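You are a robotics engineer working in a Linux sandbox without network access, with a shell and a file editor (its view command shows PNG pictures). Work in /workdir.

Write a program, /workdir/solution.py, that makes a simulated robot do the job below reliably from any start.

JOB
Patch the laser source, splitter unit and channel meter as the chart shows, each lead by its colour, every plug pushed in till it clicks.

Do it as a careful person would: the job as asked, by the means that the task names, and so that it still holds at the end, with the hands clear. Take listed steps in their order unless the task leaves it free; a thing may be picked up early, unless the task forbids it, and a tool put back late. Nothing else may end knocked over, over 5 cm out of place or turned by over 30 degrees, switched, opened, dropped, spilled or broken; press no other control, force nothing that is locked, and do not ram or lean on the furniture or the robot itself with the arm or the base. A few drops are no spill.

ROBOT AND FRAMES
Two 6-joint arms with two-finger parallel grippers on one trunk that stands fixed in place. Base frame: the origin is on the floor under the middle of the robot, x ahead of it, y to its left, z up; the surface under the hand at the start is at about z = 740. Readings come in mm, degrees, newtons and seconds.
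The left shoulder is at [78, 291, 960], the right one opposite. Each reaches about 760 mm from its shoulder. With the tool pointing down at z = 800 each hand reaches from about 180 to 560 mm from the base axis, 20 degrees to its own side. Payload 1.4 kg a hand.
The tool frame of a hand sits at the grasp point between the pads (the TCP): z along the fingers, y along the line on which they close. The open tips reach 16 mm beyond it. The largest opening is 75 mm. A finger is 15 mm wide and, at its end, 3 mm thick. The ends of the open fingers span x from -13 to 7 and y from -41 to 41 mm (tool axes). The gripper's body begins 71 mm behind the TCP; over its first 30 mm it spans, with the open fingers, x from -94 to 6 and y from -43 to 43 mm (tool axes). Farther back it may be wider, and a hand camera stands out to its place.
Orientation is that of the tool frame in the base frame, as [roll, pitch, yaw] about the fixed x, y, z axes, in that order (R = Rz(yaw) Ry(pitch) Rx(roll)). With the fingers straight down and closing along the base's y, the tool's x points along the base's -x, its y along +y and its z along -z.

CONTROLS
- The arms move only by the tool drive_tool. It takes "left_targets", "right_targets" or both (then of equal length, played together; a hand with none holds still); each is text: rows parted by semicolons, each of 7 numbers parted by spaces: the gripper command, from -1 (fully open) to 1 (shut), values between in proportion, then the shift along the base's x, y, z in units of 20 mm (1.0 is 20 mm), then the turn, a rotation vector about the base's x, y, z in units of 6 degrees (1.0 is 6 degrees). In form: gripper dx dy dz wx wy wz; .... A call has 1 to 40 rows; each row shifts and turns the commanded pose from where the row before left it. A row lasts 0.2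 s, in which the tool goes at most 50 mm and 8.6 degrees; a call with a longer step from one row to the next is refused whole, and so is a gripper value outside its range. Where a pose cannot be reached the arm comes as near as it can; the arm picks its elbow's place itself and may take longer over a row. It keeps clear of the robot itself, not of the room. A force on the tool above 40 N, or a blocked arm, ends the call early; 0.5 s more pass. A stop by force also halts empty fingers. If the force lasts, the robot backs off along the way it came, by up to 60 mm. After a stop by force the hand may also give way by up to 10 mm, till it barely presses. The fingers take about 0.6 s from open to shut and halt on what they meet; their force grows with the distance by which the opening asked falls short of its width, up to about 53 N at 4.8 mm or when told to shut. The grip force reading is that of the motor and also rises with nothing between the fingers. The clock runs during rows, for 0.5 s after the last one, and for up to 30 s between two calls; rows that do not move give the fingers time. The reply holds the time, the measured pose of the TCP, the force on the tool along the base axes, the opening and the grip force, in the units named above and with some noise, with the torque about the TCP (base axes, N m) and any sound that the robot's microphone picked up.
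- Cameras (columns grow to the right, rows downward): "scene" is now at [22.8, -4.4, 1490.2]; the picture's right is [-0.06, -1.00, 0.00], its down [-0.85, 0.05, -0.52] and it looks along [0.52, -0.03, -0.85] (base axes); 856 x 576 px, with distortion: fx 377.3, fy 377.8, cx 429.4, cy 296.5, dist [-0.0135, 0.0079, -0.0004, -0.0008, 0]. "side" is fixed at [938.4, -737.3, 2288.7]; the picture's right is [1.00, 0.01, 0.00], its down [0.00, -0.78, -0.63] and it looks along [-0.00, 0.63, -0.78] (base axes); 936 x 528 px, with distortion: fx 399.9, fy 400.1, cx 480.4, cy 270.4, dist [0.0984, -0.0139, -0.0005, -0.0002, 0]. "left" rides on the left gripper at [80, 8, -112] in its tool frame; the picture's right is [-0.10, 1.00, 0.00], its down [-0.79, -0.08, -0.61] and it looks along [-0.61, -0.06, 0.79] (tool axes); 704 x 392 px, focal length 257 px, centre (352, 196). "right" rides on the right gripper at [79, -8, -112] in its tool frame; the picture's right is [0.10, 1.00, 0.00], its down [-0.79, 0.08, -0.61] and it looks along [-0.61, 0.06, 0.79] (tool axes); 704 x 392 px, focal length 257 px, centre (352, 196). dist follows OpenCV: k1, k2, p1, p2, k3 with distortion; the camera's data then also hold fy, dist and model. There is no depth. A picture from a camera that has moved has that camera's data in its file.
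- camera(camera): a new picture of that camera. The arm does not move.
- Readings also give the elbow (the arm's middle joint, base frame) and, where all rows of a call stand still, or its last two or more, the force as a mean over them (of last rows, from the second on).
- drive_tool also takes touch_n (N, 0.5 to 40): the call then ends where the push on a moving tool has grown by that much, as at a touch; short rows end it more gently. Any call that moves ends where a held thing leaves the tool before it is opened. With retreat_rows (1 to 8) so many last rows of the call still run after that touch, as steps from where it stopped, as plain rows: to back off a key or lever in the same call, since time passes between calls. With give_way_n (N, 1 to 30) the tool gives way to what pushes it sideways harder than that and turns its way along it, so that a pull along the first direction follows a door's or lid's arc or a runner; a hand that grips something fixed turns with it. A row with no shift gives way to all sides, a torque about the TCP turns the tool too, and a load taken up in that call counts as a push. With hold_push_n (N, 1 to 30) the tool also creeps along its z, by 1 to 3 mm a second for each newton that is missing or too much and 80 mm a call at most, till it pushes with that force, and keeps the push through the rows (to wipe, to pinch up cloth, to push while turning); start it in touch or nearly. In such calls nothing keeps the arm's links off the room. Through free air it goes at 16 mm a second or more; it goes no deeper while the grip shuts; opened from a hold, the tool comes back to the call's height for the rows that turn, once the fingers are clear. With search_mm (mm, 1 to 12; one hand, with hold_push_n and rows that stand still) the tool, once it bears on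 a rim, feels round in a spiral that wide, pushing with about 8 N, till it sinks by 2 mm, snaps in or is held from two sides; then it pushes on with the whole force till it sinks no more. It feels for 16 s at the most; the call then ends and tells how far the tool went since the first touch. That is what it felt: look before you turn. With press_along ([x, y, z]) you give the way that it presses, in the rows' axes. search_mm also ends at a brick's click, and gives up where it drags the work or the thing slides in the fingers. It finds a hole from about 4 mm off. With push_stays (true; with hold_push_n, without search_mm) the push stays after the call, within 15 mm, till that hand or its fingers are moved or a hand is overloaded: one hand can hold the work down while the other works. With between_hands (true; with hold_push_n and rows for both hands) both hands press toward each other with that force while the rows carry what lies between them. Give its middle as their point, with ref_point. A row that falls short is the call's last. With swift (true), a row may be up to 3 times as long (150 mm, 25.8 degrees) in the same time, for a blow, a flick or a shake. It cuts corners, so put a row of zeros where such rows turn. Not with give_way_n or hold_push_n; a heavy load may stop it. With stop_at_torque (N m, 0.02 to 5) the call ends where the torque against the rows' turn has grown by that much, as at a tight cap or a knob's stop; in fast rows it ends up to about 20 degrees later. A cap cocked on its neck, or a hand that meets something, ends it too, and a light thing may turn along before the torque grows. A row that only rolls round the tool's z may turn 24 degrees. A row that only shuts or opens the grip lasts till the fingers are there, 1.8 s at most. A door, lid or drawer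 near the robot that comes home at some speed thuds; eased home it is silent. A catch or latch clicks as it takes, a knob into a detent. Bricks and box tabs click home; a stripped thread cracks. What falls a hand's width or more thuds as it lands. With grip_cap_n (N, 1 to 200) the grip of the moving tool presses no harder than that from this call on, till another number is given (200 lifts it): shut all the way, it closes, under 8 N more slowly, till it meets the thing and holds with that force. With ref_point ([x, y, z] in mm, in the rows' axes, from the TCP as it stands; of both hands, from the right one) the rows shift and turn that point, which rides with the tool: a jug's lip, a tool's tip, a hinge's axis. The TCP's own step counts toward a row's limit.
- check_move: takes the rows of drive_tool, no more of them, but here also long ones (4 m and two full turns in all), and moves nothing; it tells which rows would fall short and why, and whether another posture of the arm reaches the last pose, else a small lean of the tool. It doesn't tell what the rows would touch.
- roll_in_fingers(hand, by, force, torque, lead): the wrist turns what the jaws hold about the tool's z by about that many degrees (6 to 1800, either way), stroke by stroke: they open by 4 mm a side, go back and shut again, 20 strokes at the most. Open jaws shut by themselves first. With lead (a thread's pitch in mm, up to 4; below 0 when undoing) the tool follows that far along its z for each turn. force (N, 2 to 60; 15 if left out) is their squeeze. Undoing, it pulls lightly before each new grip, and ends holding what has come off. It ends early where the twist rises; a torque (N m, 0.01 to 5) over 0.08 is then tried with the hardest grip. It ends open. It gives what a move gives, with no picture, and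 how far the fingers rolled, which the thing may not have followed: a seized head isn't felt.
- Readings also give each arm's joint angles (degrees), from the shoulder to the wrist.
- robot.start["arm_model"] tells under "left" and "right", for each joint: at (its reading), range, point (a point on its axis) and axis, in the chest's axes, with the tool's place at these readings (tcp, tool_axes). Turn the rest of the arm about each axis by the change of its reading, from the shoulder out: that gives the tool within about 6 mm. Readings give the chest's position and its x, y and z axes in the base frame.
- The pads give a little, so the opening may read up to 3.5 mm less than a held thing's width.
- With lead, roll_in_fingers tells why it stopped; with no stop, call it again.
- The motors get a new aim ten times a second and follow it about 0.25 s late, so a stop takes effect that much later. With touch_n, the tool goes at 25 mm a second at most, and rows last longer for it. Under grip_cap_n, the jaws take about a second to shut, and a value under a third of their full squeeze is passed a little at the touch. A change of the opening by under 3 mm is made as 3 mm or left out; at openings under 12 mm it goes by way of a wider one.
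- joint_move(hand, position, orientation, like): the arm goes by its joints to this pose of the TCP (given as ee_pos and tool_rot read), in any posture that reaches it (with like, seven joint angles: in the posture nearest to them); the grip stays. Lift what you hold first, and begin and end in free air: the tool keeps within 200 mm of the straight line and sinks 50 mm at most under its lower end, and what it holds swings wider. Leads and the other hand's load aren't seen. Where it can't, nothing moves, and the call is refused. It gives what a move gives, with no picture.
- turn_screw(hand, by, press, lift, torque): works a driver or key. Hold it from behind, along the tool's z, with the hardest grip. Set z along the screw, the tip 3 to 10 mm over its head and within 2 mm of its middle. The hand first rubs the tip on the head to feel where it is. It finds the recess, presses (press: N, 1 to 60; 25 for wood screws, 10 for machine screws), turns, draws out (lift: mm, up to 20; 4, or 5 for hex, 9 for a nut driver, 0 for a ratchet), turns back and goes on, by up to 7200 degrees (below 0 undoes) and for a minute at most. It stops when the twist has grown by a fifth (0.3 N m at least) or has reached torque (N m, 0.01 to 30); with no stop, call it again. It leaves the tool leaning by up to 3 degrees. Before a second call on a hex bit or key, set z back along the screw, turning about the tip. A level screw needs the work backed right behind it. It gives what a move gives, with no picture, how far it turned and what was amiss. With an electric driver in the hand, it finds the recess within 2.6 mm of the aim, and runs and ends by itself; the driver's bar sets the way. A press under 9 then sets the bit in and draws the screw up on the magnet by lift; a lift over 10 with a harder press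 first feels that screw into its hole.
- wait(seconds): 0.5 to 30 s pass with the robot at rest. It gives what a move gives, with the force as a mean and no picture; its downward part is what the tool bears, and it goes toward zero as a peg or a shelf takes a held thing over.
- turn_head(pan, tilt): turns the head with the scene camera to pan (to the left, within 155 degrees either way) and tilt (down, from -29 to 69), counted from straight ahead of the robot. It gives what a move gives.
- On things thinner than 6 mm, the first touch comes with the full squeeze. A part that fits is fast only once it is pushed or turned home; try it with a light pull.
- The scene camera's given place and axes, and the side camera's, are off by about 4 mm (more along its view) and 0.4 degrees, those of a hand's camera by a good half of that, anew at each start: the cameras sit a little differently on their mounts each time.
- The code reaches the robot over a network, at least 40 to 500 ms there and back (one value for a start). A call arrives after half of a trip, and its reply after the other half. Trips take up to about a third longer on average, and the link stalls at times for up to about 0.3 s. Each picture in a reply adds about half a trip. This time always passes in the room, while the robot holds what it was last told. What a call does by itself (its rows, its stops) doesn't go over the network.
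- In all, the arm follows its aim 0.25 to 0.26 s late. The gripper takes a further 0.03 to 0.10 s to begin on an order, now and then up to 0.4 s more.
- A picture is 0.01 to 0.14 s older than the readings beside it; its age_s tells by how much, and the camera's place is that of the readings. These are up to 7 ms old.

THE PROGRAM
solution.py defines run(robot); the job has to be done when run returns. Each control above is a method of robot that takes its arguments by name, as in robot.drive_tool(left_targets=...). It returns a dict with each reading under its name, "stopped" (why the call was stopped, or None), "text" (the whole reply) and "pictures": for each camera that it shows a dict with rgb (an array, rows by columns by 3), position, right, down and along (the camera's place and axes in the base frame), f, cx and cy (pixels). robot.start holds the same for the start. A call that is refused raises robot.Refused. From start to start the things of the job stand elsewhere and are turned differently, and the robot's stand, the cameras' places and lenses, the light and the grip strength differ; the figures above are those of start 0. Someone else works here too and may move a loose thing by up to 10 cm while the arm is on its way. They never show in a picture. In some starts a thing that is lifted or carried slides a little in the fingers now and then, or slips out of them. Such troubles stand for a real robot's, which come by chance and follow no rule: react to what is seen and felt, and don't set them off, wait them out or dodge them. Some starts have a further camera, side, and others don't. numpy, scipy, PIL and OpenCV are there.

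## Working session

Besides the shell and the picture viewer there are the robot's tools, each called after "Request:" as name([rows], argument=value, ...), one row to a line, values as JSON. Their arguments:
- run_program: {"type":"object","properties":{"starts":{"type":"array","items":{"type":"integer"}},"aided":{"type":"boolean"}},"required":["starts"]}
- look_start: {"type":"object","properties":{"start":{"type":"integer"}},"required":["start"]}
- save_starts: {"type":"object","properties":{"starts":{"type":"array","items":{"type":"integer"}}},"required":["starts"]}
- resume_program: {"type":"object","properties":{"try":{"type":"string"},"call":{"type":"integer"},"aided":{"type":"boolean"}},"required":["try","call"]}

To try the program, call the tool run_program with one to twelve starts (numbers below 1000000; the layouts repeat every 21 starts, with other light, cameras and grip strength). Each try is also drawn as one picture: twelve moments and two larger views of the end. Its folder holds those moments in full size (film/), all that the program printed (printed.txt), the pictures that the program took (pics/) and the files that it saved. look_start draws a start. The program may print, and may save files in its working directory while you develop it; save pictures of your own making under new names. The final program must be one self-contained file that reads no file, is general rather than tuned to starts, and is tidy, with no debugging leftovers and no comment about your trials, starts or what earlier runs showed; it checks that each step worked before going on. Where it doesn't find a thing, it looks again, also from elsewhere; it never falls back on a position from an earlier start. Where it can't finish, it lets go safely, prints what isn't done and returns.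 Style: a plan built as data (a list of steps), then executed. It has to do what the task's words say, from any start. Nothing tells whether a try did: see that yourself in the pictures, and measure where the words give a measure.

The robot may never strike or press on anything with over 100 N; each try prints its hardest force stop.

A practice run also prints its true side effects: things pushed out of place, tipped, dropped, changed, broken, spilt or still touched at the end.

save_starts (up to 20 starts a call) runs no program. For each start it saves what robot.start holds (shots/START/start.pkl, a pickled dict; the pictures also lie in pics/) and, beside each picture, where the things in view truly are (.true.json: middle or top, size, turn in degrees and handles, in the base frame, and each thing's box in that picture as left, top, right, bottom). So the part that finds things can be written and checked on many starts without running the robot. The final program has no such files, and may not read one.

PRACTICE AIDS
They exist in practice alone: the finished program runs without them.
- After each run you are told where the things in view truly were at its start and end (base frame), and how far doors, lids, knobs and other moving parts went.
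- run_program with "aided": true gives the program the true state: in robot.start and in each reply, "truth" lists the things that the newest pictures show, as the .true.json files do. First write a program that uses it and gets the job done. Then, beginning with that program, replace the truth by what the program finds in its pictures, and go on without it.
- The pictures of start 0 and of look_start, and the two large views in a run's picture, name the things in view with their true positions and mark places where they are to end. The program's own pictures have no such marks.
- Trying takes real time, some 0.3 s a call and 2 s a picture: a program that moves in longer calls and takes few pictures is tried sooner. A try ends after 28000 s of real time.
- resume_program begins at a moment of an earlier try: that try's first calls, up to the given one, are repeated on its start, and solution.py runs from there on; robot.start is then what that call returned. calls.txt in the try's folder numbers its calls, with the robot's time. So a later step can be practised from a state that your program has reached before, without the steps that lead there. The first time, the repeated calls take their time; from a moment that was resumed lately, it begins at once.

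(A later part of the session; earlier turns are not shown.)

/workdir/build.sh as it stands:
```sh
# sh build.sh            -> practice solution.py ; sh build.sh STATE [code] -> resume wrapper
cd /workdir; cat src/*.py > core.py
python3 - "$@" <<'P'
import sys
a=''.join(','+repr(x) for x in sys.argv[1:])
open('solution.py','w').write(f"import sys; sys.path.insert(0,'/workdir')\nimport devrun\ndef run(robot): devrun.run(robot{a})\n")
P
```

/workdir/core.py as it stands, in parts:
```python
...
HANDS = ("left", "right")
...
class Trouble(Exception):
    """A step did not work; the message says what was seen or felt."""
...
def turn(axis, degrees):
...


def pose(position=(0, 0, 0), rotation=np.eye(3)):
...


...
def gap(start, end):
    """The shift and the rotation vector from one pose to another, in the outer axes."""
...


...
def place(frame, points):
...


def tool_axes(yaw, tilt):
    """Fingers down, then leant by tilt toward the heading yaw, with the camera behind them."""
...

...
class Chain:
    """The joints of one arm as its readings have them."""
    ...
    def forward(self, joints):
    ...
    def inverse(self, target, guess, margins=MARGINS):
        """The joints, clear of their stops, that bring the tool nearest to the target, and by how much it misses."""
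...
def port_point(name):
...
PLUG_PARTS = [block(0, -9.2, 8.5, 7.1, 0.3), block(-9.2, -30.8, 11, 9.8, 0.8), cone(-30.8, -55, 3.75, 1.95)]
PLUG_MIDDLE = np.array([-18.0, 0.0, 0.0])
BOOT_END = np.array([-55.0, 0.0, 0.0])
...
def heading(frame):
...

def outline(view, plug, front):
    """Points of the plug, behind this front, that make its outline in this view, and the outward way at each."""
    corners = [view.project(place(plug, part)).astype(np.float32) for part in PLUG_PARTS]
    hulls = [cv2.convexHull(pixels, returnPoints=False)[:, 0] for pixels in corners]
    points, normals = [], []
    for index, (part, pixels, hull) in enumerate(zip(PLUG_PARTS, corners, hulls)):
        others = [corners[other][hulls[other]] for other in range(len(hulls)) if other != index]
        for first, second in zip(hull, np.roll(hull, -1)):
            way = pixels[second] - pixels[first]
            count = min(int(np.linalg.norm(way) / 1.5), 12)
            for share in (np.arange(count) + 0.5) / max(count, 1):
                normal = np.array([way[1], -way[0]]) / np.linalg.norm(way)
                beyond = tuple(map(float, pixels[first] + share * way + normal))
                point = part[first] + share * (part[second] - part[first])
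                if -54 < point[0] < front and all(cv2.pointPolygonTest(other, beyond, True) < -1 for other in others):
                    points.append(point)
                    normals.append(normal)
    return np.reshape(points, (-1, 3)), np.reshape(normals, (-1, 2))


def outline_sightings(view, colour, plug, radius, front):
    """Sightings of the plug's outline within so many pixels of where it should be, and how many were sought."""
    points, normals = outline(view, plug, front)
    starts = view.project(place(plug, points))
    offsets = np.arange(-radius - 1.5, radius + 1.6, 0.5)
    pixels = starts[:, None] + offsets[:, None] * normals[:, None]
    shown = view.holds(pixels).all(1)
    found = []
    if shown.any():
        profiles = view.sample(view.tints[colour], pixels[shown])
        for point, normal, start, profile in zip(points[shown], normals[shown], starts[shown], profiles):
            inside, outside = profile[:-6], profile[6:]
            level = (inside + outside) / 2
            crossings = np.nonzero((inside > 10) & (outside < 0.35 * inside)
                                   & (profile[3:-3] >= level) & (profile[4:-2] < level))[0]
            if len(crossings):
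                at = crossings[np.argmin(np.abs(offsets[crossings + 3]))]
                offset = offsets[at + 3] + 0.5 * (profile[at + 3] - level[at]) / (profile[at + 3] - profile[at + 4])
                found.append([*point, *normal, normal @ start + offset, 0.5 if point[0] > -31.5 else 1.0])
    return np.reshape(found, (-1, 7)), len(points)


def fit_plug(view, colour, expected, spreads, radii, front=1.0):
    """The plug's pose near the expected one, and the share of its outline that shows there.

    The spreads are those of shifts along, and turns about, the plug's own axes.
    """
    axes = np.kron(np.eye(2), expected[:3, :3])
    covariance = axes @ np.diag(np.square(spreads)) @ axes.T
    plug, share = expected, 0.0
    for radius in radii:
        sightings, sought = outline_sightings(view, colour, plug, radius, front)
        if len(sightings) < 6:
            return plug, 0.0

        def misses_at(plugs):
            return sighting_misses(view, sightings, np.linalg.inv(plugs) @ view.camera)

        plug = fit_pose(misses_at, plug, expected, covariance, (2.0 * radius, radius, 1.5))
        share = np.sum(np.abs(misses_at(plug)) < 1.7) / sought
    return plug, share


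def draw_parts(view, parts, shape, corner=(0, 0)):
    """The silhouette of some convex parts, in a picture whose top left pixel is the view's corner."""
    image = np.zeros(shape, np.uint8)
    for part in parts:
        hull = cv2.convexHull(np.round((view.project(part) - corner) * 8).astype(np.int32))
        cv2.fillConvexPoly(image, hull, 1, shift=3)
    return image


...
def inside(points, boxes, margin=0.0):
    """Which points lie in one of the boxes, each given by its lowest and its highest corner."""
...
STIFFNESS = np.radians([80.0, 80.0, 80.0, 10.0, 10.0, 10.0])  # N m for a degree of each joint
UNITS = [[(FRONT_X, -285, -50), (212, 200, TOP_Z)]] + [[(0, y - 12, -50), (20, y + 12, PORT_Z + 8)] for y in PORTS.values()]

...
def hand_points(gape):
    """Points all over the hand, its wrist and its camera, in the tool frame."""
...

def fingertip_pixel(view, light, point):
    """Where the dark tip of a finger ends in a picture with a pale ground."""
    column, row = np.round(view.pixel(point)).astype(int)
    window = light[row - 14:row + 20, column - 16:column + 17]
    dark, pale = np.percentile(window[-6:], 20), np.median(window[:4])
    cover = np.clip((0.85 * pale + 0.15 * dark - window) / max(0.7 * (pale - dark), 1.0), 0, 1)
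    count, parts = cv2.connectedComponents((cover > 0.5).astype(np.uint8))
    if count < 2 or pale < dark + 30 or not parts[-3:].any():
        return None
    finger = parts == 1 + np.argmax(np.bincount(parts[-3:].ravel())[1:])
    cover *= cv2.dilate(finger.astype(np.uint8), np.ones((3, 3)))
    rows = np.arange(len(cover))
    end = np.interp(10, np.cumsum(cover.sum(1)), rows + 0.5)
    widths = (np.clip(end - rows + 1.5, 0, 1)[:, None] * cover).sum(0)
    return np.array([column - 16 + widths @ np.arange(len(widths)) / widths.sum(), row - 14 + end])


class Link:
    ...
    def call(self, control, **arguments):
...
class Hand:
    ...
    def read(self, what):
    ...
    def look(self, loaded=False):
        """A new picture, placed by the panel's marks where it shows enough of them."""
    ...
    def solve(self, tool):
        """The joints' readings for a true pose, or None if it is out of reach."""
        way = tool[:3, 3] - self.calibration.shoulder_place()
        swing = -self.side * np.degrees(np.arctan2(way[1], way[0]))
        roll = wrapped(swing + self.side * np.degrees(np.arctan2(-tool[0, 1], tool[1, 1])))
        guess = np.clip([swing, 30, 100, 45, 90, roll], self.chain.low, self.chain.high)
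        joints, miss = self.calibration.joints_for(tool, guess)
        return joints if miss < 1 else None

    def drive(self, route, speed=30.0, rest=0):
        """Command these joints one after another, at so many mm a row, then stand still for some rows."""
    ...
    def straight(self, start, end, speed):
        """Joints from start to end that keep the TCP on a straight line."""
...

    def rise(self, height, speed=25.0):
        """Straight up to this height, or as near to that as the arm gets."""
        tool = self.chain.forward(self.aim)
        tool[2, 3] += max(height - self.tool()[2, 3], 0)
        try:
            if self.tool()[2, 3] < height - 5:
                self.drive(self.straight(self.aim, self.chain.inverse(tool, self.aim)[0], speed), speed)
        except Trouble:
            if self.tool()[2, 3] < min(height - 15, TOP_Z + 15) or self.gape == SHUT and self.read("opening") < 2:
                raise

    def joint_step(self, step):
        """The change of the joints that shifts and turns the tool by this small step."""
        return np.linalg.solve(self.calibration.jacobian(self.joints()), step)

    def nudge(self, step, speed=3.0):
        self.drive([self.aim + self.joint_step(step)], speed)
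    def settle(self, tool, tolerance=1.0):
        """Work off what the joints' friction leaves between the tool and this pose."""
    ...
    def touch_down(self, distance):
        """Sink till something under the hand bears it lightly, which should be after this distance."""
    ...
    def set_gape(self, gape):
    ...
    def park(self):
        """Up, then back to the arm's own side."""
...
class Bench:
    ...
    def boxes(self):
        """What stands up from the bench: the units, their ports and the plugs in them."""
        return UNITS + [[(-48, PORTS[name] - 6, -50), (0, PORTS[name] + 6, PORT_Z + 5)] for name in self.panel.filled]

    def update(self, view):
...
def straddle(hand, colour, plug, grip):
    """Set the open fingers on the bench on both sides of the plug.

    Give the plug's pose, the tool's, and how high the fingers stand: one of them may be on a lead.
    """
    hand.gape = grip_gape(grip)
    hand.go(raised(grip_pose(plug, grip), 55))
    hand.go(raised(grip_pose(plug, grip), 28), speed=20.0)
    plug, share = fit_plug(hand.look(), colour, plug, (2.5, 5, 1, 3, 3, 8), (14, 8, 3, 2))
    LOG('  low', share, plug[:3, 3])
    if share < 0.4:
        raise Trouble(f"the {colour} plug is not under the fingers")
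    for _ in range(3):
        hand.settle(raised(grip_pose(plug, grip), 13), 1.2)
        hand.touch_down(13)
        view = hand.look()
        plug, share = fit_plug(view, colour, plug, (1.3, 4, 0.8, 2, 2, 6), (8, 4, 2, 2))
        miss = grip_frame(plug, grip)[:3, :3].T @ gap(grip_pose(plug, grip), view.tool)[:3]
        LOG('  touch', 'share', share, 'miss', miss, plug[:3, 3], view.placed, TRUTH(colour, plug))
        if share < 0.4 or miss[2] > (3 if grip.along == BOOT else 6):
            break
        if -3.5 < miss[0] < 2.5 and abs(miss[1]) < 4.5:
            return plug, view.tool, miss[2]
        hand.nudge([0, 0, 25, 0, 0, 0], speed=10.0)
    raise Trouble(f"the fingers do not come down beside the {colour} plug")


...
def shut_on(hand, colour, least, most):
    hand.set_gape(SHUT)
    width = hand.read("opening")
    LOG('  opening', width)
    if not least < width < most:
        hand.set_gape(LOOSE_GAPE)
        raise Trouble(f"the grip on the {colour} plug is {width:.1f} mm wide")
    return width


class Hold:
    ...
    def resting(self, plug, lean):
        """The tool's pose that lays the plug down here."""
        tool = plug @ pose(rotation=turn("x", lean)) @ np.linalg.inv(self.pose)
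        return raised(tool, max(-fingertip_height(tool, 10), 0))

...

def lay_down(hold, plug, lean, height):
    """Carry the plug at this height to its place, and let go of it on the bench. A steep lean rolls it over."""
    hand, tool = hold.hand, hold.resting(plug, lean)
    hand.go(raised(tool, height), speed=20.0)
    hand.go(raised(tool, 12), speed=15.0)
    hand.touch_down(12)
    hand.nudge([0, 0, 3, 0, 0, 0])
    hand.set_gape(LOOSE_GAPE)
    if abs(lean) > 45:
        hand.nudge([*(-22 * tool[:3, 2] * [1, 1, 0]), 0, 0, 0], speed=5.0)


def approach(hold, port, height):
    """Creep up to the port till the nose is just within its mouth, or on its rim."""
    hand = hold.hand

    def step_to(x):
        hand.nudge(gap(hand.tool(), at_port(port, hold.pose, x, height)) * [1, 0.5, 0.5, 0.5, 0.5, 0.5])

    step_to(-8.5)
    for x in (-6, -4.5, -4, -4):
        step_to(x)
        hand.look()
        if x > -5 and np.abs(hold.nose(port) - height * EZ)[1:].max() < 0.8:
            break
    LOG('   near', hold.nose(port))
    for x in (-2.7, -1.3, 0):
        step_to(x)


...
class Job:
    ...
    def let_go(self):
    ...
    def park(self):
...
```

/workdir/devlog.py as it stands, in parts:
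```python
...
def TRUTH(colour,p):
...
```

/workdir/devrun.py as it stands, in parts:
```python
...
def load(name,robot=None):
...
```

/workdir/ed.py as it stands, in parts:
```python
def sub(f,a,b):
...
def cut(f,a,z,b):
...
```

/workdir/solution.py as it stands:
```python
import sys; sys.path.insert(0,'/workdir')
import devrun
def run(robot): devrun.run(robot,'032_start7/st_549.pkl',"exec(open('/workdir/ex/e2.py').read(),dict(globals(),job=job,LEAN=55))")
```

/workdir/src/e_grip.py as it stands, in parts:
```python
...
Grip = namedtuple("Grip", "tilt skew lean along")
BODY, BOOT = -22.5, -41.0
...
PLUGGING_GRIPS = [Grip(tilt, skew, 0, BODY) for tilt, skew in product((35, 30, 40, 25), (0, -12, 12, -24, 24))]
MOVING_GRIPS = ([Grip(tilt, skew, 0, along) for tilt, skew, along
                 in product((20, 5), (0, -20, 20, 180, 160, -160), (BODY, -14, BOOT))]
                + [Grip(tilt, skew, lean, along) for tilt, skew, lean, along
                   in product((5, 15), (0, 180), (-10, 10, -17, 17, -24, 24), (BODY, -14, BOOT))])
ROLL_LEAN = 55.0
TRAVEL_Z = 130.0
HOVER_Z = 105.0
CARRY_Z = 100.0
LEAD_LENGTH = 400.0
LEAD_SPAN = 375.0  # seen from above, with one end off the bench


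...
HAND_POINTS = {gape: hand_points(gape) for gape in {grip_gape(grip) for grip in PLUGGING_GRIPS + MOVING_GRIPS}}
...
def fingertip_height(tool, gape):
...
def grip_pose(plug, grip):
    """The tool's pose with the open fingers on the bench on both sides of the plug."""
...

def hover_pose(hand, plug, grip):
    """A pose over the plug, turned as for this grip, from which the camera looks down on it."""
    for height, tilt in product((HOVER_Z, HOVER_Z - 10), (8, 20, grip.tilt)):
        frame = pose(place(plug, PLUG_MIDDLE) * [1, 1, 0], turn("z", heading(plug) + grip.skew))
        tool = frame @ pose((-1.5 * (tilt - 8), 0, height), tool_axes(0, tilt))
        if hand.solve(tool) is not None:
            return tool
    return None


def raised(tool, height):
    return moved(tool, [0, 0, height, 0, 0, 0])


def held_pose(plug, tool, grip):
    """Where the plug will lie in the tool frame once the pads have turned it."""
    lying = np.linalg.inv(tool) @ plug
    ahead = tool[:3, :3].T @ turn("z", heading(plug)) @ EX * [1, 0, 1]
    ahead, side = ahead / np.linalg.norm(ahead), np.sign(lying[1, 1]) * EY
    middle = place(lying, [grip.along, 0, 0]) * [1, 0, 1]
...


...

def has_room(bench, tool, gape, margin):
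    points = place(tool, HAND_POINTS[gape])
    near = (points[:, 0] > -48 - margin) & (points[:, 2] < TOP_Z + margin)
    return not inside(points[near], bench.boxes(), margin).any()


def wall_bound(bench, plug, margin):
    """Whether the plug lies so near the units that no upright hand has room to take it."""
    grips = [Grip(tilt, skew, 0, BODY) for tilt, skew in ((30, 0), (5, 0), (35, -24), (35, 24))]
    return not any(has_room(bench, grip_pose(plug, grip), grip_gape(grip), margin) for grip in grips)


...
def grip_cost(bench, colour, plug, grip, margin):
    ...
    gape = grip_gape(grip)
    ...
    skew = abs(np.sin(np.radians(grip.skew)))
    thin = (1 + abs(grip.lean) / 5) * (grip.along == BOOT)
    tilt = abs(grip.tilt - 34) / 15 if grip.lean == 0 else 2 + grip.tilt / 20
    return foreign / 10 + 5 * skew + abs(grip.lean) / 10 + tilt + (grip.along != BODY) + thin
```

View /workdir/v/a.png

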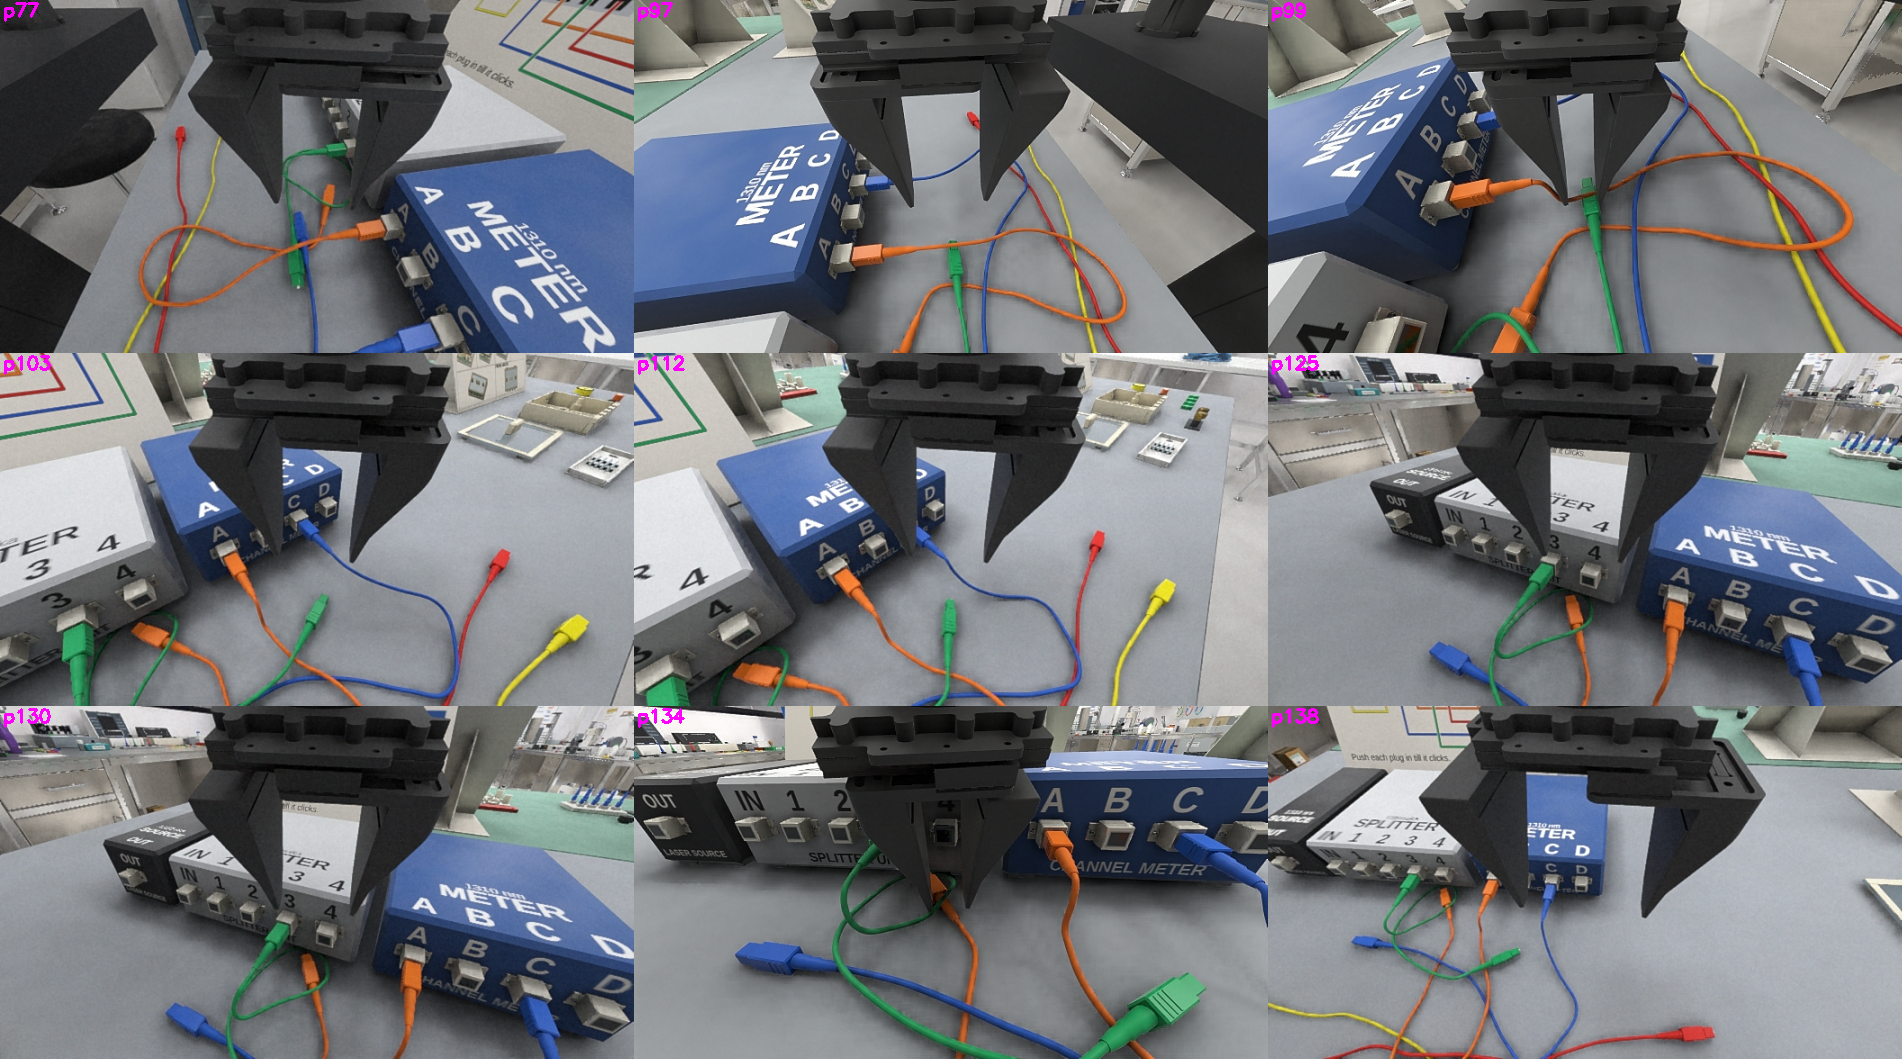

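```bash
cd /workdir && cat > ex/e3.py <<'E'
import pickle
job.let_go(); job.busy.park()
rng=np.random.default_rng(0); out=[]
for name in HANDS:
    hand=job.hands[name]; k=0
    while k<170:
        x=rng.uniform(-330,-120); y=-75+hand.side*rng.uniform(-150,450); z=rng.choice([15,15,60,110])
        R=turn('z',rng.uniform(-130,130))@turn('x',rng.uniform(-45,45))@tool_axes(0,rng.uniform(0,45))
        tool=pose((x,y,z),R); j=hand.solve(tool)
        if j is None: continue
        T=hand.chain.forward(j); P=place(T,hand_points(20)); P=P[(P[:,2]>800)&(P[:,2]<920)]
        if not len(P) or not 100<P[:,0].min()<230: continue
        a=hand.chain.forward(hand.aim); up=T.copy(); up[2,3]=1000; up[0,3]+=80
        rows=';'.join('0 '+' '.join('%.4f'%v for v in gap(p,q)/[20,20,20,6,6,6]) for p,q in ((a,up),(up,T)))
        try: r=job.link.call('check_move',**{name+'_targets':rows})['text']
        except Trouble as t: r=str(t)
        out.append((name,T,j,r)); k+=1
pickle.dump(out,open('chk.pkl','wb'))
E
sh build.sh 032_start7/st_549.pkl "exec(open('/workdir/ex/e3.py').read(),dict(globals(),job=job))"
```

```text
(no output)
```

Request:
resume_program(try="032_start7", call=549)

```text
start 7: the program ran to its end; ended at 804 s after 344 calls; force stops 0; side effects: none; picture: runs/035_start7/film.png
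truly, at the start (base frame, mm): red test lead middle [283.0, 41.0, 742.0]; red test plug middle [286.0, 269.0, 745.0], turned -1.0 degrees; red test plug middle [280.0, -188.0, 745.0], turned 179.0 degrees; yellow test lead middle [404.0, 95.0, 743.0]; yellow test plug middle [456.0, 316.0, 745.0], turned -11.0 degrees; yellow test plug middle [348.0, -126.0, 745.0], turned 169.0 degrees; blue test lead middle [352.0, 144.0, 743.0]; blue test plug middle [311.0, 368.0, 745.0], turned 11.0 degrees; blue test plug middle [395.0, -79.0, 745.0], turned -172.0 degrees; green test lead middle [434.0, 133.0, 742.0]; green test plug middle [389.0, 357.0, 745.0], turned 11.0 degrees; green test plug middle [476.0, -91.0, 745.0], turned -171.0 degrees; orange test lead middle [496.0, -67.0, 742.0]; orange test plug middle [511.0, 161.0, 745.0], turned -4.0 degrees; orange test plug middle [481.0, -295.0, 745.0], turned 176.0 degrees; splice deck middle [360.0, -690.0, 746.0], turned -93.0 degrees
truly, at the end (base frame, mm): red test lead middle [283.0, 41.0, 742.0]; red test plug middle [286.0, 269.0, 745.0], turned -1.0 degrees; red test plug middle [280.0, -188.0, 745.0], turned 179.0 degrees; yellow test lead middle [409.0, 133.0, 761.0]; yellow test plug middle [488.0, 235.0, 782.0], turned -90.0 degrees; yellow test plug middle [488.0, 151.0, 782.0], turned -90.0 degrees; blue test lead middle [363.0, 146.0, 744.0]; blue test plug middle [310.0, 368.0, 745.0], turned 10.0 degrees; blue test plug middle [396.0, -80.0, 745.0], turned -176.0 degrees; green test lead middle [420.0, 83.0, 748.0]; green test plug middle [488.0, 37.0, 782.0], turned -90.0 degrees; green test plug middle [444.0, -29.0, 746.0], turned 127.0 degrees; orange test lead middle [375.0, -22.0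, 767.0]; orange test plug middle [488.0, 75.0, 782.0], turned 90.0 degrees; orange test plug middle [488.0, -71.0, 782.0], turned -90.0 degrees; splice deck middle [360.0, -690.0, 746.0], turned -93.0 degrees
```

```bash
cd /workdir && python3 - <<'E'
import pickle,re,collections
out=pickle.load(open('runs/035_start7/chk.pkl','rb'))
c=collections.Counter(re.sub(r'[-\d.]+','#',o[3])[:230] for o in out)
for k,v in c.most_common(12): print(v,repr(k))
E
```

```text
206 'every row is in reach'
24 'right hand would fall short: row #, # (row #: joint # at its end (# is at the shoulder); short by # mm and # degrees; another posture of the arm reaches the last pose)'
22 "right hand would fall short: row # (row #: the arm would meet the robot's body; short by # mm and # degrees; no clear posture reaches the last pose from here; it does with the tool turned by [#, #, #] degrees about the base axes)"
21 'left hand would fall short: row #, # (row #: joint # at its end (# is at the shoulder); short by # mm and # degrees; another posture of the arm reaches the last pose)'
17 "left hand would fall short: row # (row #: the arm would meet the robot's body; short by # mm and # degrees; no clear posture reaches the last pose from here; it does with the tool turned by [#, #, #] degrees about the base axes)"
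15 'right hand would fall short: row # (row #: joint # at its end (# is at the shoulder); short by # mm and # degrees; another posture of the arm reaches the last pose)'
13 'left hand would fall short: row # (row #: joint # at its end (# is at the shoulder); short by # mm and # degrees; another posture of the arm reaches the last pose)'
7 'left hand would fall short: row #, # (row #: joint # at its end (# is at the shoulder); short by # mm and # degrees; no clear posture reaches the last pose from here; it does with the tool turned by [#, #, #] degrees about the bas'
6 "left hand would fall short: row # (row #: the arm would meet the robot's body; short by # mm and # degrees; no clear posture reaches the last pose from here)"
6 'right hand would fall short: row #, # (row #: joint # at its end (# is at the shoulder); short by # mm and # degrees; no clear posture reaches the last pose from here; it does with the tool turned by [#, #, #] degrees about the ba'
1 'left hand would fall short: row #, # (row #: joint # at its end (# is at the shoulder); short by # mm and # degrees; no clear posture reaches the last pose from here)'
1 'right hand would fall short: row #, # (row #: joint # at its end (# is at the shoulder); short by # mm and # degrees; no clear posture reaches the last pose from here)'
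```

```bash
cd /workdir && python3 - <<'E'
from off import *
out=pickle.load(open('runs/035_start7/chk.pkl','rb'))
H=hand_points(20)
D=[(place(o[1],H),'body' in o[3],o) for o in out if 'body' in o[3] or 'every' in o[3]]
best=[]
for z0,z1 in product(range(740,900,15),range(850,960,10)):
    if z1<=z0: continue
    m=np.array([ (P[(P[:,2]>z0)&(P[:,2]<z1)][:,0].min() if ((P[:,2]>z0)&(P[:,2]<z1)).any() else 999) for P,_,_ in D]); y=np.array([b for _,b,_ in D])
    e=[((m<t)!=y).sum() for t in range(110,220,3)]; best.append((min(e),z0,z1,110+3*int(np.argmin(e)),m[y].max().round(), m[~y].min().round()))
print(sorted(best)[:12])
_,z0,z1,*_=sorted(best)[0]
r=sorted([(round(P[(P[:,2]>z0)&(P[:,2]<z1)][:,0].min()) if ((P[:,2]>z0)&(P[:,2]<z1)).any() else 999,b) for P,b,_ in D]); print([(a,int(b)) for a,b in r[:90]],[a for a,b in r[90:] if b])
E
```

```text
[(np.int64(16), 740, 860, 149, np.float64(201.0), np.float64(111.0)), (np.int64(16), 755, 860, 149, np.float64(201.0), np.float64(111.0)), (np.int64(16), 770, 860, 149, np.float64(201.0), np.float64(111.0)), (np.int64(16), 785, 860, 149, np.float64(201.0), np.float64(111.0)), (np.int64(16), 800, 850, 152, np.float64(203.0), np.float64(111.0)), (np.int64(16), 800, 860, 149, np.float64(201.0), np.float64(111.0)), (np.int64(16), 815, 850, 152, np.float64(203.0), np.float64(111.0)), (np.int64(17), 740, 850, 149, np.float64(203.0), np.float64(111.0)), (np.int64(17), 755, 850, 149, np.float64(203.0), np.float64(111.0)), (np.int64(17), 770, 850, 149, np.float64(203.0), np.float64(111.0)), (np.int64(17), 785, 850, 149, np.float64(203.0), np.float64(111.0)), (np.int64(17), 815, 860, 149, np.float64(201.0), np.float64(111.0))]
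[(104, 1), (104, 1), (110, 1), (111, 0), (111, 1), (112, 1), (114, 0), (114, 0), (114, 1), (118, 1), (118, 1), (119, 1), (119, 1), (119, 1), (119, 1), (122, 1), (122, 1), (123, 1), (124, 1), (125, 0), (125, 1), (125, 1), (126, 1), (128, 1), (128, 1), (129, 1), (129, 1), (132, 1), (133, 0), (133, 0), (133, 1), (133, 1), (137, 1), (137, 1), (139, 1), (143, 1), (144, 1), (144, 1), (145, 0), (147, 0), (147, 1), (147, 1), (147, 1), (147, 1), (148, 1), (150, 0), (150, 0), (151, 0), (153, 0), (154, 0), (154, 0), (154, 1), (155, 0), (155, 0), (156, 0), (156, 0), (157, 0), (158, 0), (159, 0), (159, 0), (159, 0), (159, 1), (160, 0), (161, 1), (161, 1), (162, 1), (163, 0), (163, 0), (163, 0), (165, 0), (165, 0), (165, 1), (166, 0), (168, 0), (169, 0), (169, 0), (169, 1), (170, 0), (170, 0), (170, 0), (170, 0), (171, 0), (171, 0), (171, 0), (171, 0), (171, 0), (172, 0), (173, 0), (174, 0), (175, 0)] [201]
```

```bash
cd /workdir && python3 - <<'E'
from off import *
out=pickle.load(open('runs/035_start7/chk.pkl','rb'))
s=pickle.load(open('shots/7/start.pkl','rb')); C={h:Chain(s,h) for h in HANDS}
c=C['left']; print('joint pts in tool',place(np.linalg.inv(c.tool),c.points)[3:])
D=[o for o in out if 'body' in o[3] or 'every' in o[3]]; y=np.array(['body' in o[3] for o in D])
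def keys(o):
    ch=C[o[0]]; j=o[2].copy(); T=o[1]
    j2=j.copy(); j2[3:]=ch.at[3:]; w4=place(ch.forward(j2)@np.linalg.inv(ch.tool),ch.points[3])
    j2=j.copy(); j2[4:]=ch.at[4:]; w5=place(ch.forward(j2)@np.linalg.inv(ch.tool),ch.points[4])
    return np.vstack([place(T,[(86,0,-120),(-45,0,-100),(-45,0,-160),(-45,0,-220),(-90,35,-70),(-90,-35,-70)]),w4,w5])
K=np.array([keys(o) for o in D])
def dist(X,Z0,Z1): return np.hypot(np.maximum(K[...,0]-X,0),np.maximum(np.maximum(K[...,2]-Z1,Z0-K[...,2]),0))
rng=np.random.default_rng(0); p=np.array([150,820,880,20,35,35,40,10,10,45,45.]); 
def err(p):
    m=(dist(*p[:3])-p[3:]).min(1); return np.sum(1/(1+np.exp(np.where(y,-m,m)/2))),m
e=err(p)[0]
for i in range(30000):
    q=p+rng.normal(size=len(p))*rng.choice([1,4,10])*(rng.random(len(p))<.4); q[3:]=np.maximum(q[3:],3); f=err(q)[0]
    if f<e: p,e=q,f
m=err(p)[1]; print(p,e,((m<0)!=y).sum(),np.sort(m[y])[-6:],np.sort(m[~y])[:6])
print(np.bincount((dist(*p[:3])-p[3:]).argmin(1)[y]))
for n in range(21):
    s=pickle.load(open(f'shots/{n}/start.pkl','rb')); print(s['chest position'],end=' ')
E
```

```text
joint pts in tool [[ -44.11    0.15 -240.32]
 [ -78.91  -18.52 -166.29]
 [ -44.05    0.01 -131.02]]
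[151.14 800.69 853.46  23.4   42.26   3.     3.    15.24  34.76  19.72  28.63] 13.921536167958351 13 [16.86 26.47 37.2  69.62 70.1  71.15] [-23.4  -23.4  -14.7   -1.39   3.22   3.96]
[34  3  0  0  2  6]
[-0.2, 0.2, 959.8] [-0.2, 0.2, 960.0] [-0.1, -0.1, 959.9] [0.2, 0.1, 959.9] [0.1, -0.1, 960.0] [-0.0, -0.0, 960.0] [0.1, 0.1, 959.8] [0.1, -0.1, 960.1] [-0.0, -0.1, 960.0] [-0.0, -0.1, 960.0] [-0.2, -0.2, 960.0] [0.1, 0.1, 960.0] [0.0, 0.1, 959.9] [0.0, -0.2, 959.9] [-0.0, -0.1, 960.1] [0.0, -0.1, 960.1] [0.2, 0.1, 959.9] [-0.1, 0.1, 960.0] [0.0, -0.1, 960.0] [0.1, 0.0, 960.0] [-0.2, -0.1, 960.1] 
```

```bash
cd /workdir && python3 - <<'E'
from off import *
out=pickle.load(open('runs/035_start7/chk.pkl','rb'))
D=[o for o in out if 'body' in o[3] or 'every' in o[3]]; y=np.array(['body' in o[3] for o in D])
B=np.array([(86,0,-120),(40,0,-124),(0,0,-124),(-45,0,-100),(-45,0,-170),(-44,0,-240),(-90,35,-70),(-90,-35,-70)])
K=np.array([place(o[1],B) for o in D])
for X,Z,r in ((151,855,[30,20,20,42,45,50,20,20]),(155,860,[30,20,20,42,45,50,20,20]),(160,865,[30,20,20,42,45,50,20,20]),(160,865,35)):
    m=(np.hypot(np.maximum(K[...,0]-X,0),np.maximum(np.maximum(K[...,2]-Z,795-K[...,2]),0))-r).min(1)
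    print(X,Z,'missed',np.sort(m[y&(m>0)]),'false',(m[~y]<0).sum(),'of',(~y).sum())
for o,k,mm in zip(D,K,m):
    if 'body' in o[3] and mm>0: print(o[1][:3,3],k[0],k[5],o[2],o[3][20:110])
E
```

```text
151 855 missed [ 9.1  10.39 23.46 29.06 29.51 39.69 61.97 67.25 69.92] false 14 of 206
155 860 missed [ 2.74  6.39 17.18 23.47 24.06 34.69 56.97 60.97 64.3 ] false 16 of 206
160 865 missed [ 1.39 10.51 17.32 19.06 29.69 51.97 54.27 58.66] false 27 of 206
160 865 missed [ 2.32  4.94 14.06 14.69 45.89 46.97 60.13] false 38 of 206
[181.75  39.99 803.46] [269.11 137.91 871.11] [ 221.43   98.79 1036.93] [ 58.3   11.46 136.09  22.23  64.66 -73.22]  short: row 2 (row 2: the arm would meet the robot's body; short by 44.0 mm and 0.0 degree
[197.93 178.61 857.38] [158.49 290.91 944.72] [  77.15  194.51 1068.79] [ 67.34 -33.81 162.52  25.81 109.75 -35.84]  short: row 2 (row 2: the arm would meet the robot's body; short by 6.0 mm and 0.0 degrees
[ 175.91 -133.6   859.73] [251.3  -15.14 905.34] [ 203.04  -22.73 1075.38] [ 70.82  23.91 108.42  17.24  66.87 -52.78]  short: row 2 (row 2: the arm would meet the robot's body; short by 22.0 mm and 0.0 degree
[181.71 435.23 851.18] [196.4  318.99 941.  ] [ 196.2   408.96 1093.33] [-44.86 -15.29 147.12  39.32 104.67  48.58]  short: row 2 (row 2: the arm would meet the robot's body; short by 16.0 mm and 0.0 degree
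[ 183.74 -137.63  863.04] [149.98  -3.27 914.06] [  80.35  -55.31 1068.15] [ 82.77  25.58 108.23  10.66 109.52 -16.86]  short: row 2 (row 2: the arm would meet the robot's body; short by 13.0 mm and 0.0 degree
[ 191.71 -365.6   847.73] [ 127.79 -298.31  962.54] [ 133.69 -435.39 1074.23] [-52.88 -18.23 153.73  39.19  71.89  19.24] l short: row 2 (row 2: the arm would meet the robot's body; short by 24.0 mm and 0.0 degre
[ 216.92 -340.07  847.09] [ 125.51 -281.21  946.97] [ 226.44 -311.06 1089.17] [ -8.22 -16.35 149.25  38.32 100.16  16.46] l short: row 2 (row 2: the arm would meet the robot's body; short by 37.0 mm and 0.0 degre
```

```bash
cd /workdir && cp -r src src_bak1 && cat ed.py && python3 - <<'E'
from ed import *
# --- hand: true port boxes, plate guard, rise along the pads' plane
sub('c_hand',"UNITS = [[(FRONT_X, -285, -50), (212, 200, TOP_Z)]] + [[(0, y - 12, -50), (20, y + 12, PORT_Z + 8)] for y in PORTS.values()]",
'''UNITS = ([[(FRONT_X, -285, -50), (212, 200, TOP_Z)]]
         + [[(0, y - 9, PORT_Z - 8), (20, y + 9, PORT_Z + 8)] for y in PORTS.values()])
# The front edge of the plate that carries the arms (x, lowest z, highest z; base frame), and the hand as balls.
PLATE = (155.0, 795.0, 860.0)
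HAND_BALLS = np.array([(0, 0, -10, 35), (86, 0, -120, 30), (40, 0, -124, 20), (0, 0, -124, 20), (-90, 35, -70, 20),
                       (-90, -35, -70, 20), (-45, 0, -100, 42), (-45, 0, -170, 45), (-45, 0, -240, 50)], float)''')
sub('c_hand',"""        return joints if miss < 1 else None
""","""        x, _, z = place(self.chain.forward(joints), HAND_BALLS[:, :3]).T
        clear = np.hypot(np.maximum(x - PLATE[0], 0), z - np.clip(z, *PLATE[1:])) > HAND_BALLS[:, 3]
        return joints if miss < 1 and clear.all() else None
""")
cut('c_hand','    def rise(self','    def joint_step','''    def rise(self, height, speed=25.0):
        """Up to this height, or as near to that as the arm gets. A leaning hand first slides out along its pads."""
        here, tool = self.tool(), self.chain.forward(self.aim)
        if here[2, 3] > height - 5:
            return
        slide = np.clip(min(height, 60) - here[2, 3], 0, 45) * up_the_pads(here)
        route = [self.aim]
        for shift in (slide, slide * [1, 1, 0] + (height - here[2, 3]) * EZ):
            route += self.straight(route[-1], self.chain.inverse(pose(shift) @ tool, route[-1])[0], speed)
        try:
            self.drive(route[1:], speed)
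        except Trouble:
            if self.tool()[2, 3] < min(height - 15, TOP_Z + 15) or self.gape == SHUT and self.read("opening") < 2:
                raise

''')
sub('c_hand','''def fingertip_pixel(''','''def up_the_pads(tool):
    """The steepest way along the pads' faces, scaled to gain a millimetre of height."""
    way = EZ - tool[2, 1] * tool[:3, 1]
    return way / way[2]


def fingertip_pixel(''')
# --- plug shape as a parameter
sub('bb_plug',"PLUG_MIDDLE =","PARTS_ON_SIDE = [part[:, [0, 2, 1]] for part in PLUG_PARTS]\nPLUG_MIDDLE =")
sub('bb_plug',"def outline(view, plug, front):","def outline(view, plug, parts, front):")
sub('bb_plug',".astype(np.float32) for part in PLUG_PARTS]\n    hulls",".astype(np.float32) for part in parts]\n    hulls")
sub('bb_plug',"enumerate(zip(PLUG_PARTS, corners, hulls))","enumerate(zip(parts, corners, hulls))")
sub('bb_plug',"def outline_sightings(view, colour, plug, radius, front):","def outline_sightings(view, colour, plug, radius, parts, front):")
sub('bb_plug',"outline(view, plug, front)","outline(view, plug, parts, front)")
sub('bb_plug',"def fit_plug(view, colour, expected, spreads, radii, front=1.0):","def fit_plug(view, colour, expected, spreads, radii, parts=PLUG_PARTS, front=1.0):")
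sub('bb_plug',"outline_sightings(view, colour, plug, radius, front)\n        if","outline_sightings(view, colour, plug, radius, parts, front)\n        if")
sub('bb_plug','''def draw_parts(''','''def fit_lying(view, colour, expected, spreads, radii):
    """The same for a plug on the bench, which may lie on its narrow side and so seem farther off than it is."""
    flat, share = fit_plug(view, colour, expected, spreads, radii)
    other, other_share = fit_plug(view, colour, expected, spreads, radii, PARTS_ON_SIDE)
    if flat[2, 3] < expected[2, 3] - 0.6 and other_share > share - 0.03 and other[2, 3] < LYING_Z + 1.5:
        return other, other_share
    return flat, share


def draw_parts(''')
sub('d_bench',"PORTS[name] - 6, -50), (0,","PORTS[name] - 6, PORT_Z - 8), (0,") if False else None
sub('d_bench',"""        return UNITS + [[(-48, PORTS[name] - 6, -50), (0, PORTS[name] + 6, PORT_Z + 5)] for name in self.panel.filled]
""","""        return UNITS + [port_point(name) + [(-52, -6, -8), (0, 6, 5)] for name in self.panel.filled]

    def overhang_at(self, points):
        \"\"\"How deep these points lie under the leads that come down from the ports.\"\"\"
        depths = [np.minimum(26 - np.abs(points[..., 1] - PORTS[name]), points[..., 0] + 140) for name in self.panel.filled]
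        return np.clip(np.max(depths, axis=0, initial=0), 0, 15)
""")
E
grep -n "def sub" -A8 ed.py
```

```text
def sub(f,a,b):
    f='/workdir/src/'+f+'.py'; s=open(f).read(); assert s.count(a)==1,(f,a,s.count(a)); open(f,'w').write(s.replace(a,b))
def cut(f,a,z,b):
    "replace from a up to (not including) z"
    f='/workdir/src/'+f+'.py'; s=open(f).read(); assert s.count(a)==1,(f,a,s.count(a)); i=s.index(a); j=s.index(z,i+len(a)) if z else len(s); open(f,'w').write(s[:i]+b+s[j:])
1:def sub(f,a,b):
2-    f='/workdir/src/'+f+'.py'; s=open(f).read(); assert s.count(a)==1,(f,a,s.count(a)); open(f,'w').write(s.replace(a,b))
3-def cut(f,a,z,b):
4-    "replace from a up to (not including) z"
5-    f='/workdir/src/'+f+'.py'; s=open(f).read(); assert s.count(a)==1,(f,a,s.count(a)); i=s.index(a); j=s.index(z,i+len(a)) if z else len(s); open(f,'w').write(s[:i]+b+s[j:])
```

```bash
cd /workdir && python3 - <<'E'
from ed import *
cut('e_grip','MOVING_GRIPS = (','TRAVEL_Z','''MOVING_GRIPS = ([Grip(tilt, skew, 0, along) for tilt, skew, along
                 in product((20, 5), (0, -20, 20, 180, 160, -160), (BODY, -14, BOOT))]
                + [Grip(3, skew, lean, along) for skew, lean, along
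                   in product((0, 180), (-10, 10, -17, 17), (BODY, -14, BOOT))]
                + [Grip(3, skew, lean, BOOT) for skew, lean in product((0, 180), (-24, 24, -31, 31))])
# A plug on its narrow side is taken by its round boot, and laid down with the hand leaning the other way.
ROLLING_GRIPS = [grip for grip in MOVING_GRIPS if abs(grip.lean) > 20]
ROLL = 70.0
''')
sub('e_grip',"LEAD_SPAN = 375.0  # seen from above, with one end off the bench\n","LEAD_SPAN = 385.0  # seen from above, with one end in a port\n")
cut('e_grip','def hover_pose','def held_pose','''def hover_pose(hand, plug, grip):
    """A pose over the plug, turned as for this grip, from which the camera looks down on it and under the ports."""
    x, y, _ = place(plug, PLUG_MIDDLE)
    frame = pose((min(x, -35) if UNITS[0][0][1] < y < UNITS[0][1][1] else x, y, 0), turn("z", heading(plug) + grip.skew))
    for height, tilt in product((HOVER_Z, HOVER_Z - 10), (8, 20, grip.tilt)):
        tool = frame @ pose((-1.5 * (tilt - 8), 0, height), tool_axes(0, tilt))
        if hand.solve(tool) is not None:
            return tool
    return None


def raised(tool, height):
    """A pose on the way down to this one: the way runs along the pads, and straight down at its end."""
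    return pose(min(height, 5) * EZ + max(height - 5, 0) * up_the_pads(tool)) @ tool


''')
cut('e_grip','def has_room','def wall_bound','''def has_room(bench, tool, gape, margin):
    """Whether the hand gets down to this pose clear of the units and the plugs in them."""
    for height in (0, 5, 17, 30, 43, 55):
        points = place(raised(tool, height), HAND_POINTS[gape])
        near = (points[:, 0] > -52 - margin) & (points[:, 2] < TOP_Z + margin)
        if inside(points[near], bench.boxes(), margin).any():
            return False
    return True


''')
sub('e_grip',"""    thin = (1 + abs(grip.lean) / 5) * (grip.along == BOOT)
    tilt = abs(grip.tilt - 34) / 15 if grip.lean == 0 else 2 + grip.tilt / 20
    return foreign / 10 + 5 * skew + abs(grip.lean) / 10 + tilt + (grip.along != BODY) + thin
""","""    lean = 0 if grip in ROLLING_GRIPS and rolling else abs(grip.lean)
    return foreign / 10 + 5 * skew + lean / 10 + abs(grip.tilt - 34) / 15 + (grip.along != BODY) + (grip.along == BOOT)
""".replace("    lean = 0 if grip in ROLLING_GRIPS and rolling else abs(grip.lean)\n","").replace("+ lean / 10","+ abs(grip.lean) / 10").replace("    return foreign","    unusual = abs(grip.lean) / 10 + abs(grip.tilt - 34) / 15 + (grip.along != BODY) + (grip.along == BOOT)\n    return foreign").replace(" + abs(grip.lean) / 10 + abs(grip.tilt - 34) / 15 + (grip.along != BODY) + (grip.along == BOOT)\n"," + unusual\n"))
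# ---- work
sub('f_work','''    plug, share = fit_plug(hand.look(), colour, plug, (2.5, 5, 1, 3, 3, 8), (14, 8, 3, 2))''','''    plug, share = fit_lying(hand.look(), colour, plug, (2.5, 5, 1, 3, 3, 8), (14, 8, 3, 2))''')
sub('f_work','''        hand.settle(raised(grip_pose(plug, grip), 13), 1.2)
        hand.touch_down(13)
        view = hand.look()
        plug, share = fit_plug(''','''        for height in (13, 5) if grip.lean else (13,):
            hand.settle(raised(grip_pose(plug, grip), height), 1.2)
        hand.touch_down(height)
        view = hand.look()
        plug, share = fit_lying(''')
sub('f_work',"        hand.nudge([0, 0, 25, 0, 0, 0], speed=10.0)\n    raise","        hand.nudge([*(25 * up_the_pads(view.tool)), 0, 0, 0], speed=10.0)\n    raise")
sub('f_work',"""        return raised(tool, max(-fingertip_height(tool, 10), 0))""","""        return pose(max(-fingertip_height(tool, 6), 0) * EZ) @ tool""")
cut('f_work','def lay_down','def approach','''def lay_down(hold, plug, lean, height):
    """Carry the plug at this height to its place, and let go of it on the bench."""
    hand, tool = hold.hand, hold.resting(plug, lean)
    hand.go(pose(height * EZ) @ tool, speed=20.0)
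    hand.go(pose(12 * EZ) @ tool, speed=15.0)
    hand.touch_down(12)
    hand.nudge([0, 0, 3, 0, 0, 0])
    LOG('  laid', TRUTH(hold.colour, plug))
    hand.set_gape(hand.read("opening") + 11)


''')
sub('f_work',"""        hand.set_gape(LOOSE_GAPE)
        raise Trouble(f"the grip on""","""        raise Trouble(f"the grip on""")
E
sed -n '/^def grip_cost/,$p' src/e_grip.py
```

```text
def grip_cost(bench, colour, plug, grip, margin):
    """How awkward a grip is, mostly for other leads under the fingers; endless if the hand has no room."""
    gape = grip_gape(grip)
    if not has_room(bench, grip_pose(plug, grip), gape, margin):
        return np.inf
    # A lead that hangs above the plug shows, and so is mapped, farther ahead than it is.
    under = corners(np.arange(-11, 26), np.arange(-gape / 2 - 4, gape / 2 + 4.1), (0,))
    foreign = bench.foreign_at(colour, place(grip_frame(plug, grip), under)) @ np.where(under[:, 0] < 12, 1, 0.3)
    skew = abs(np.sin(np.radians(grip.skew)))
    unusual = abs(grip.lean) / 10 + abs(grip.tilt - 34) / 15 + (grip.along != BODY) + (grip.along == BOOT)
    return foreign / 10 + 5 * skew + unusual
```

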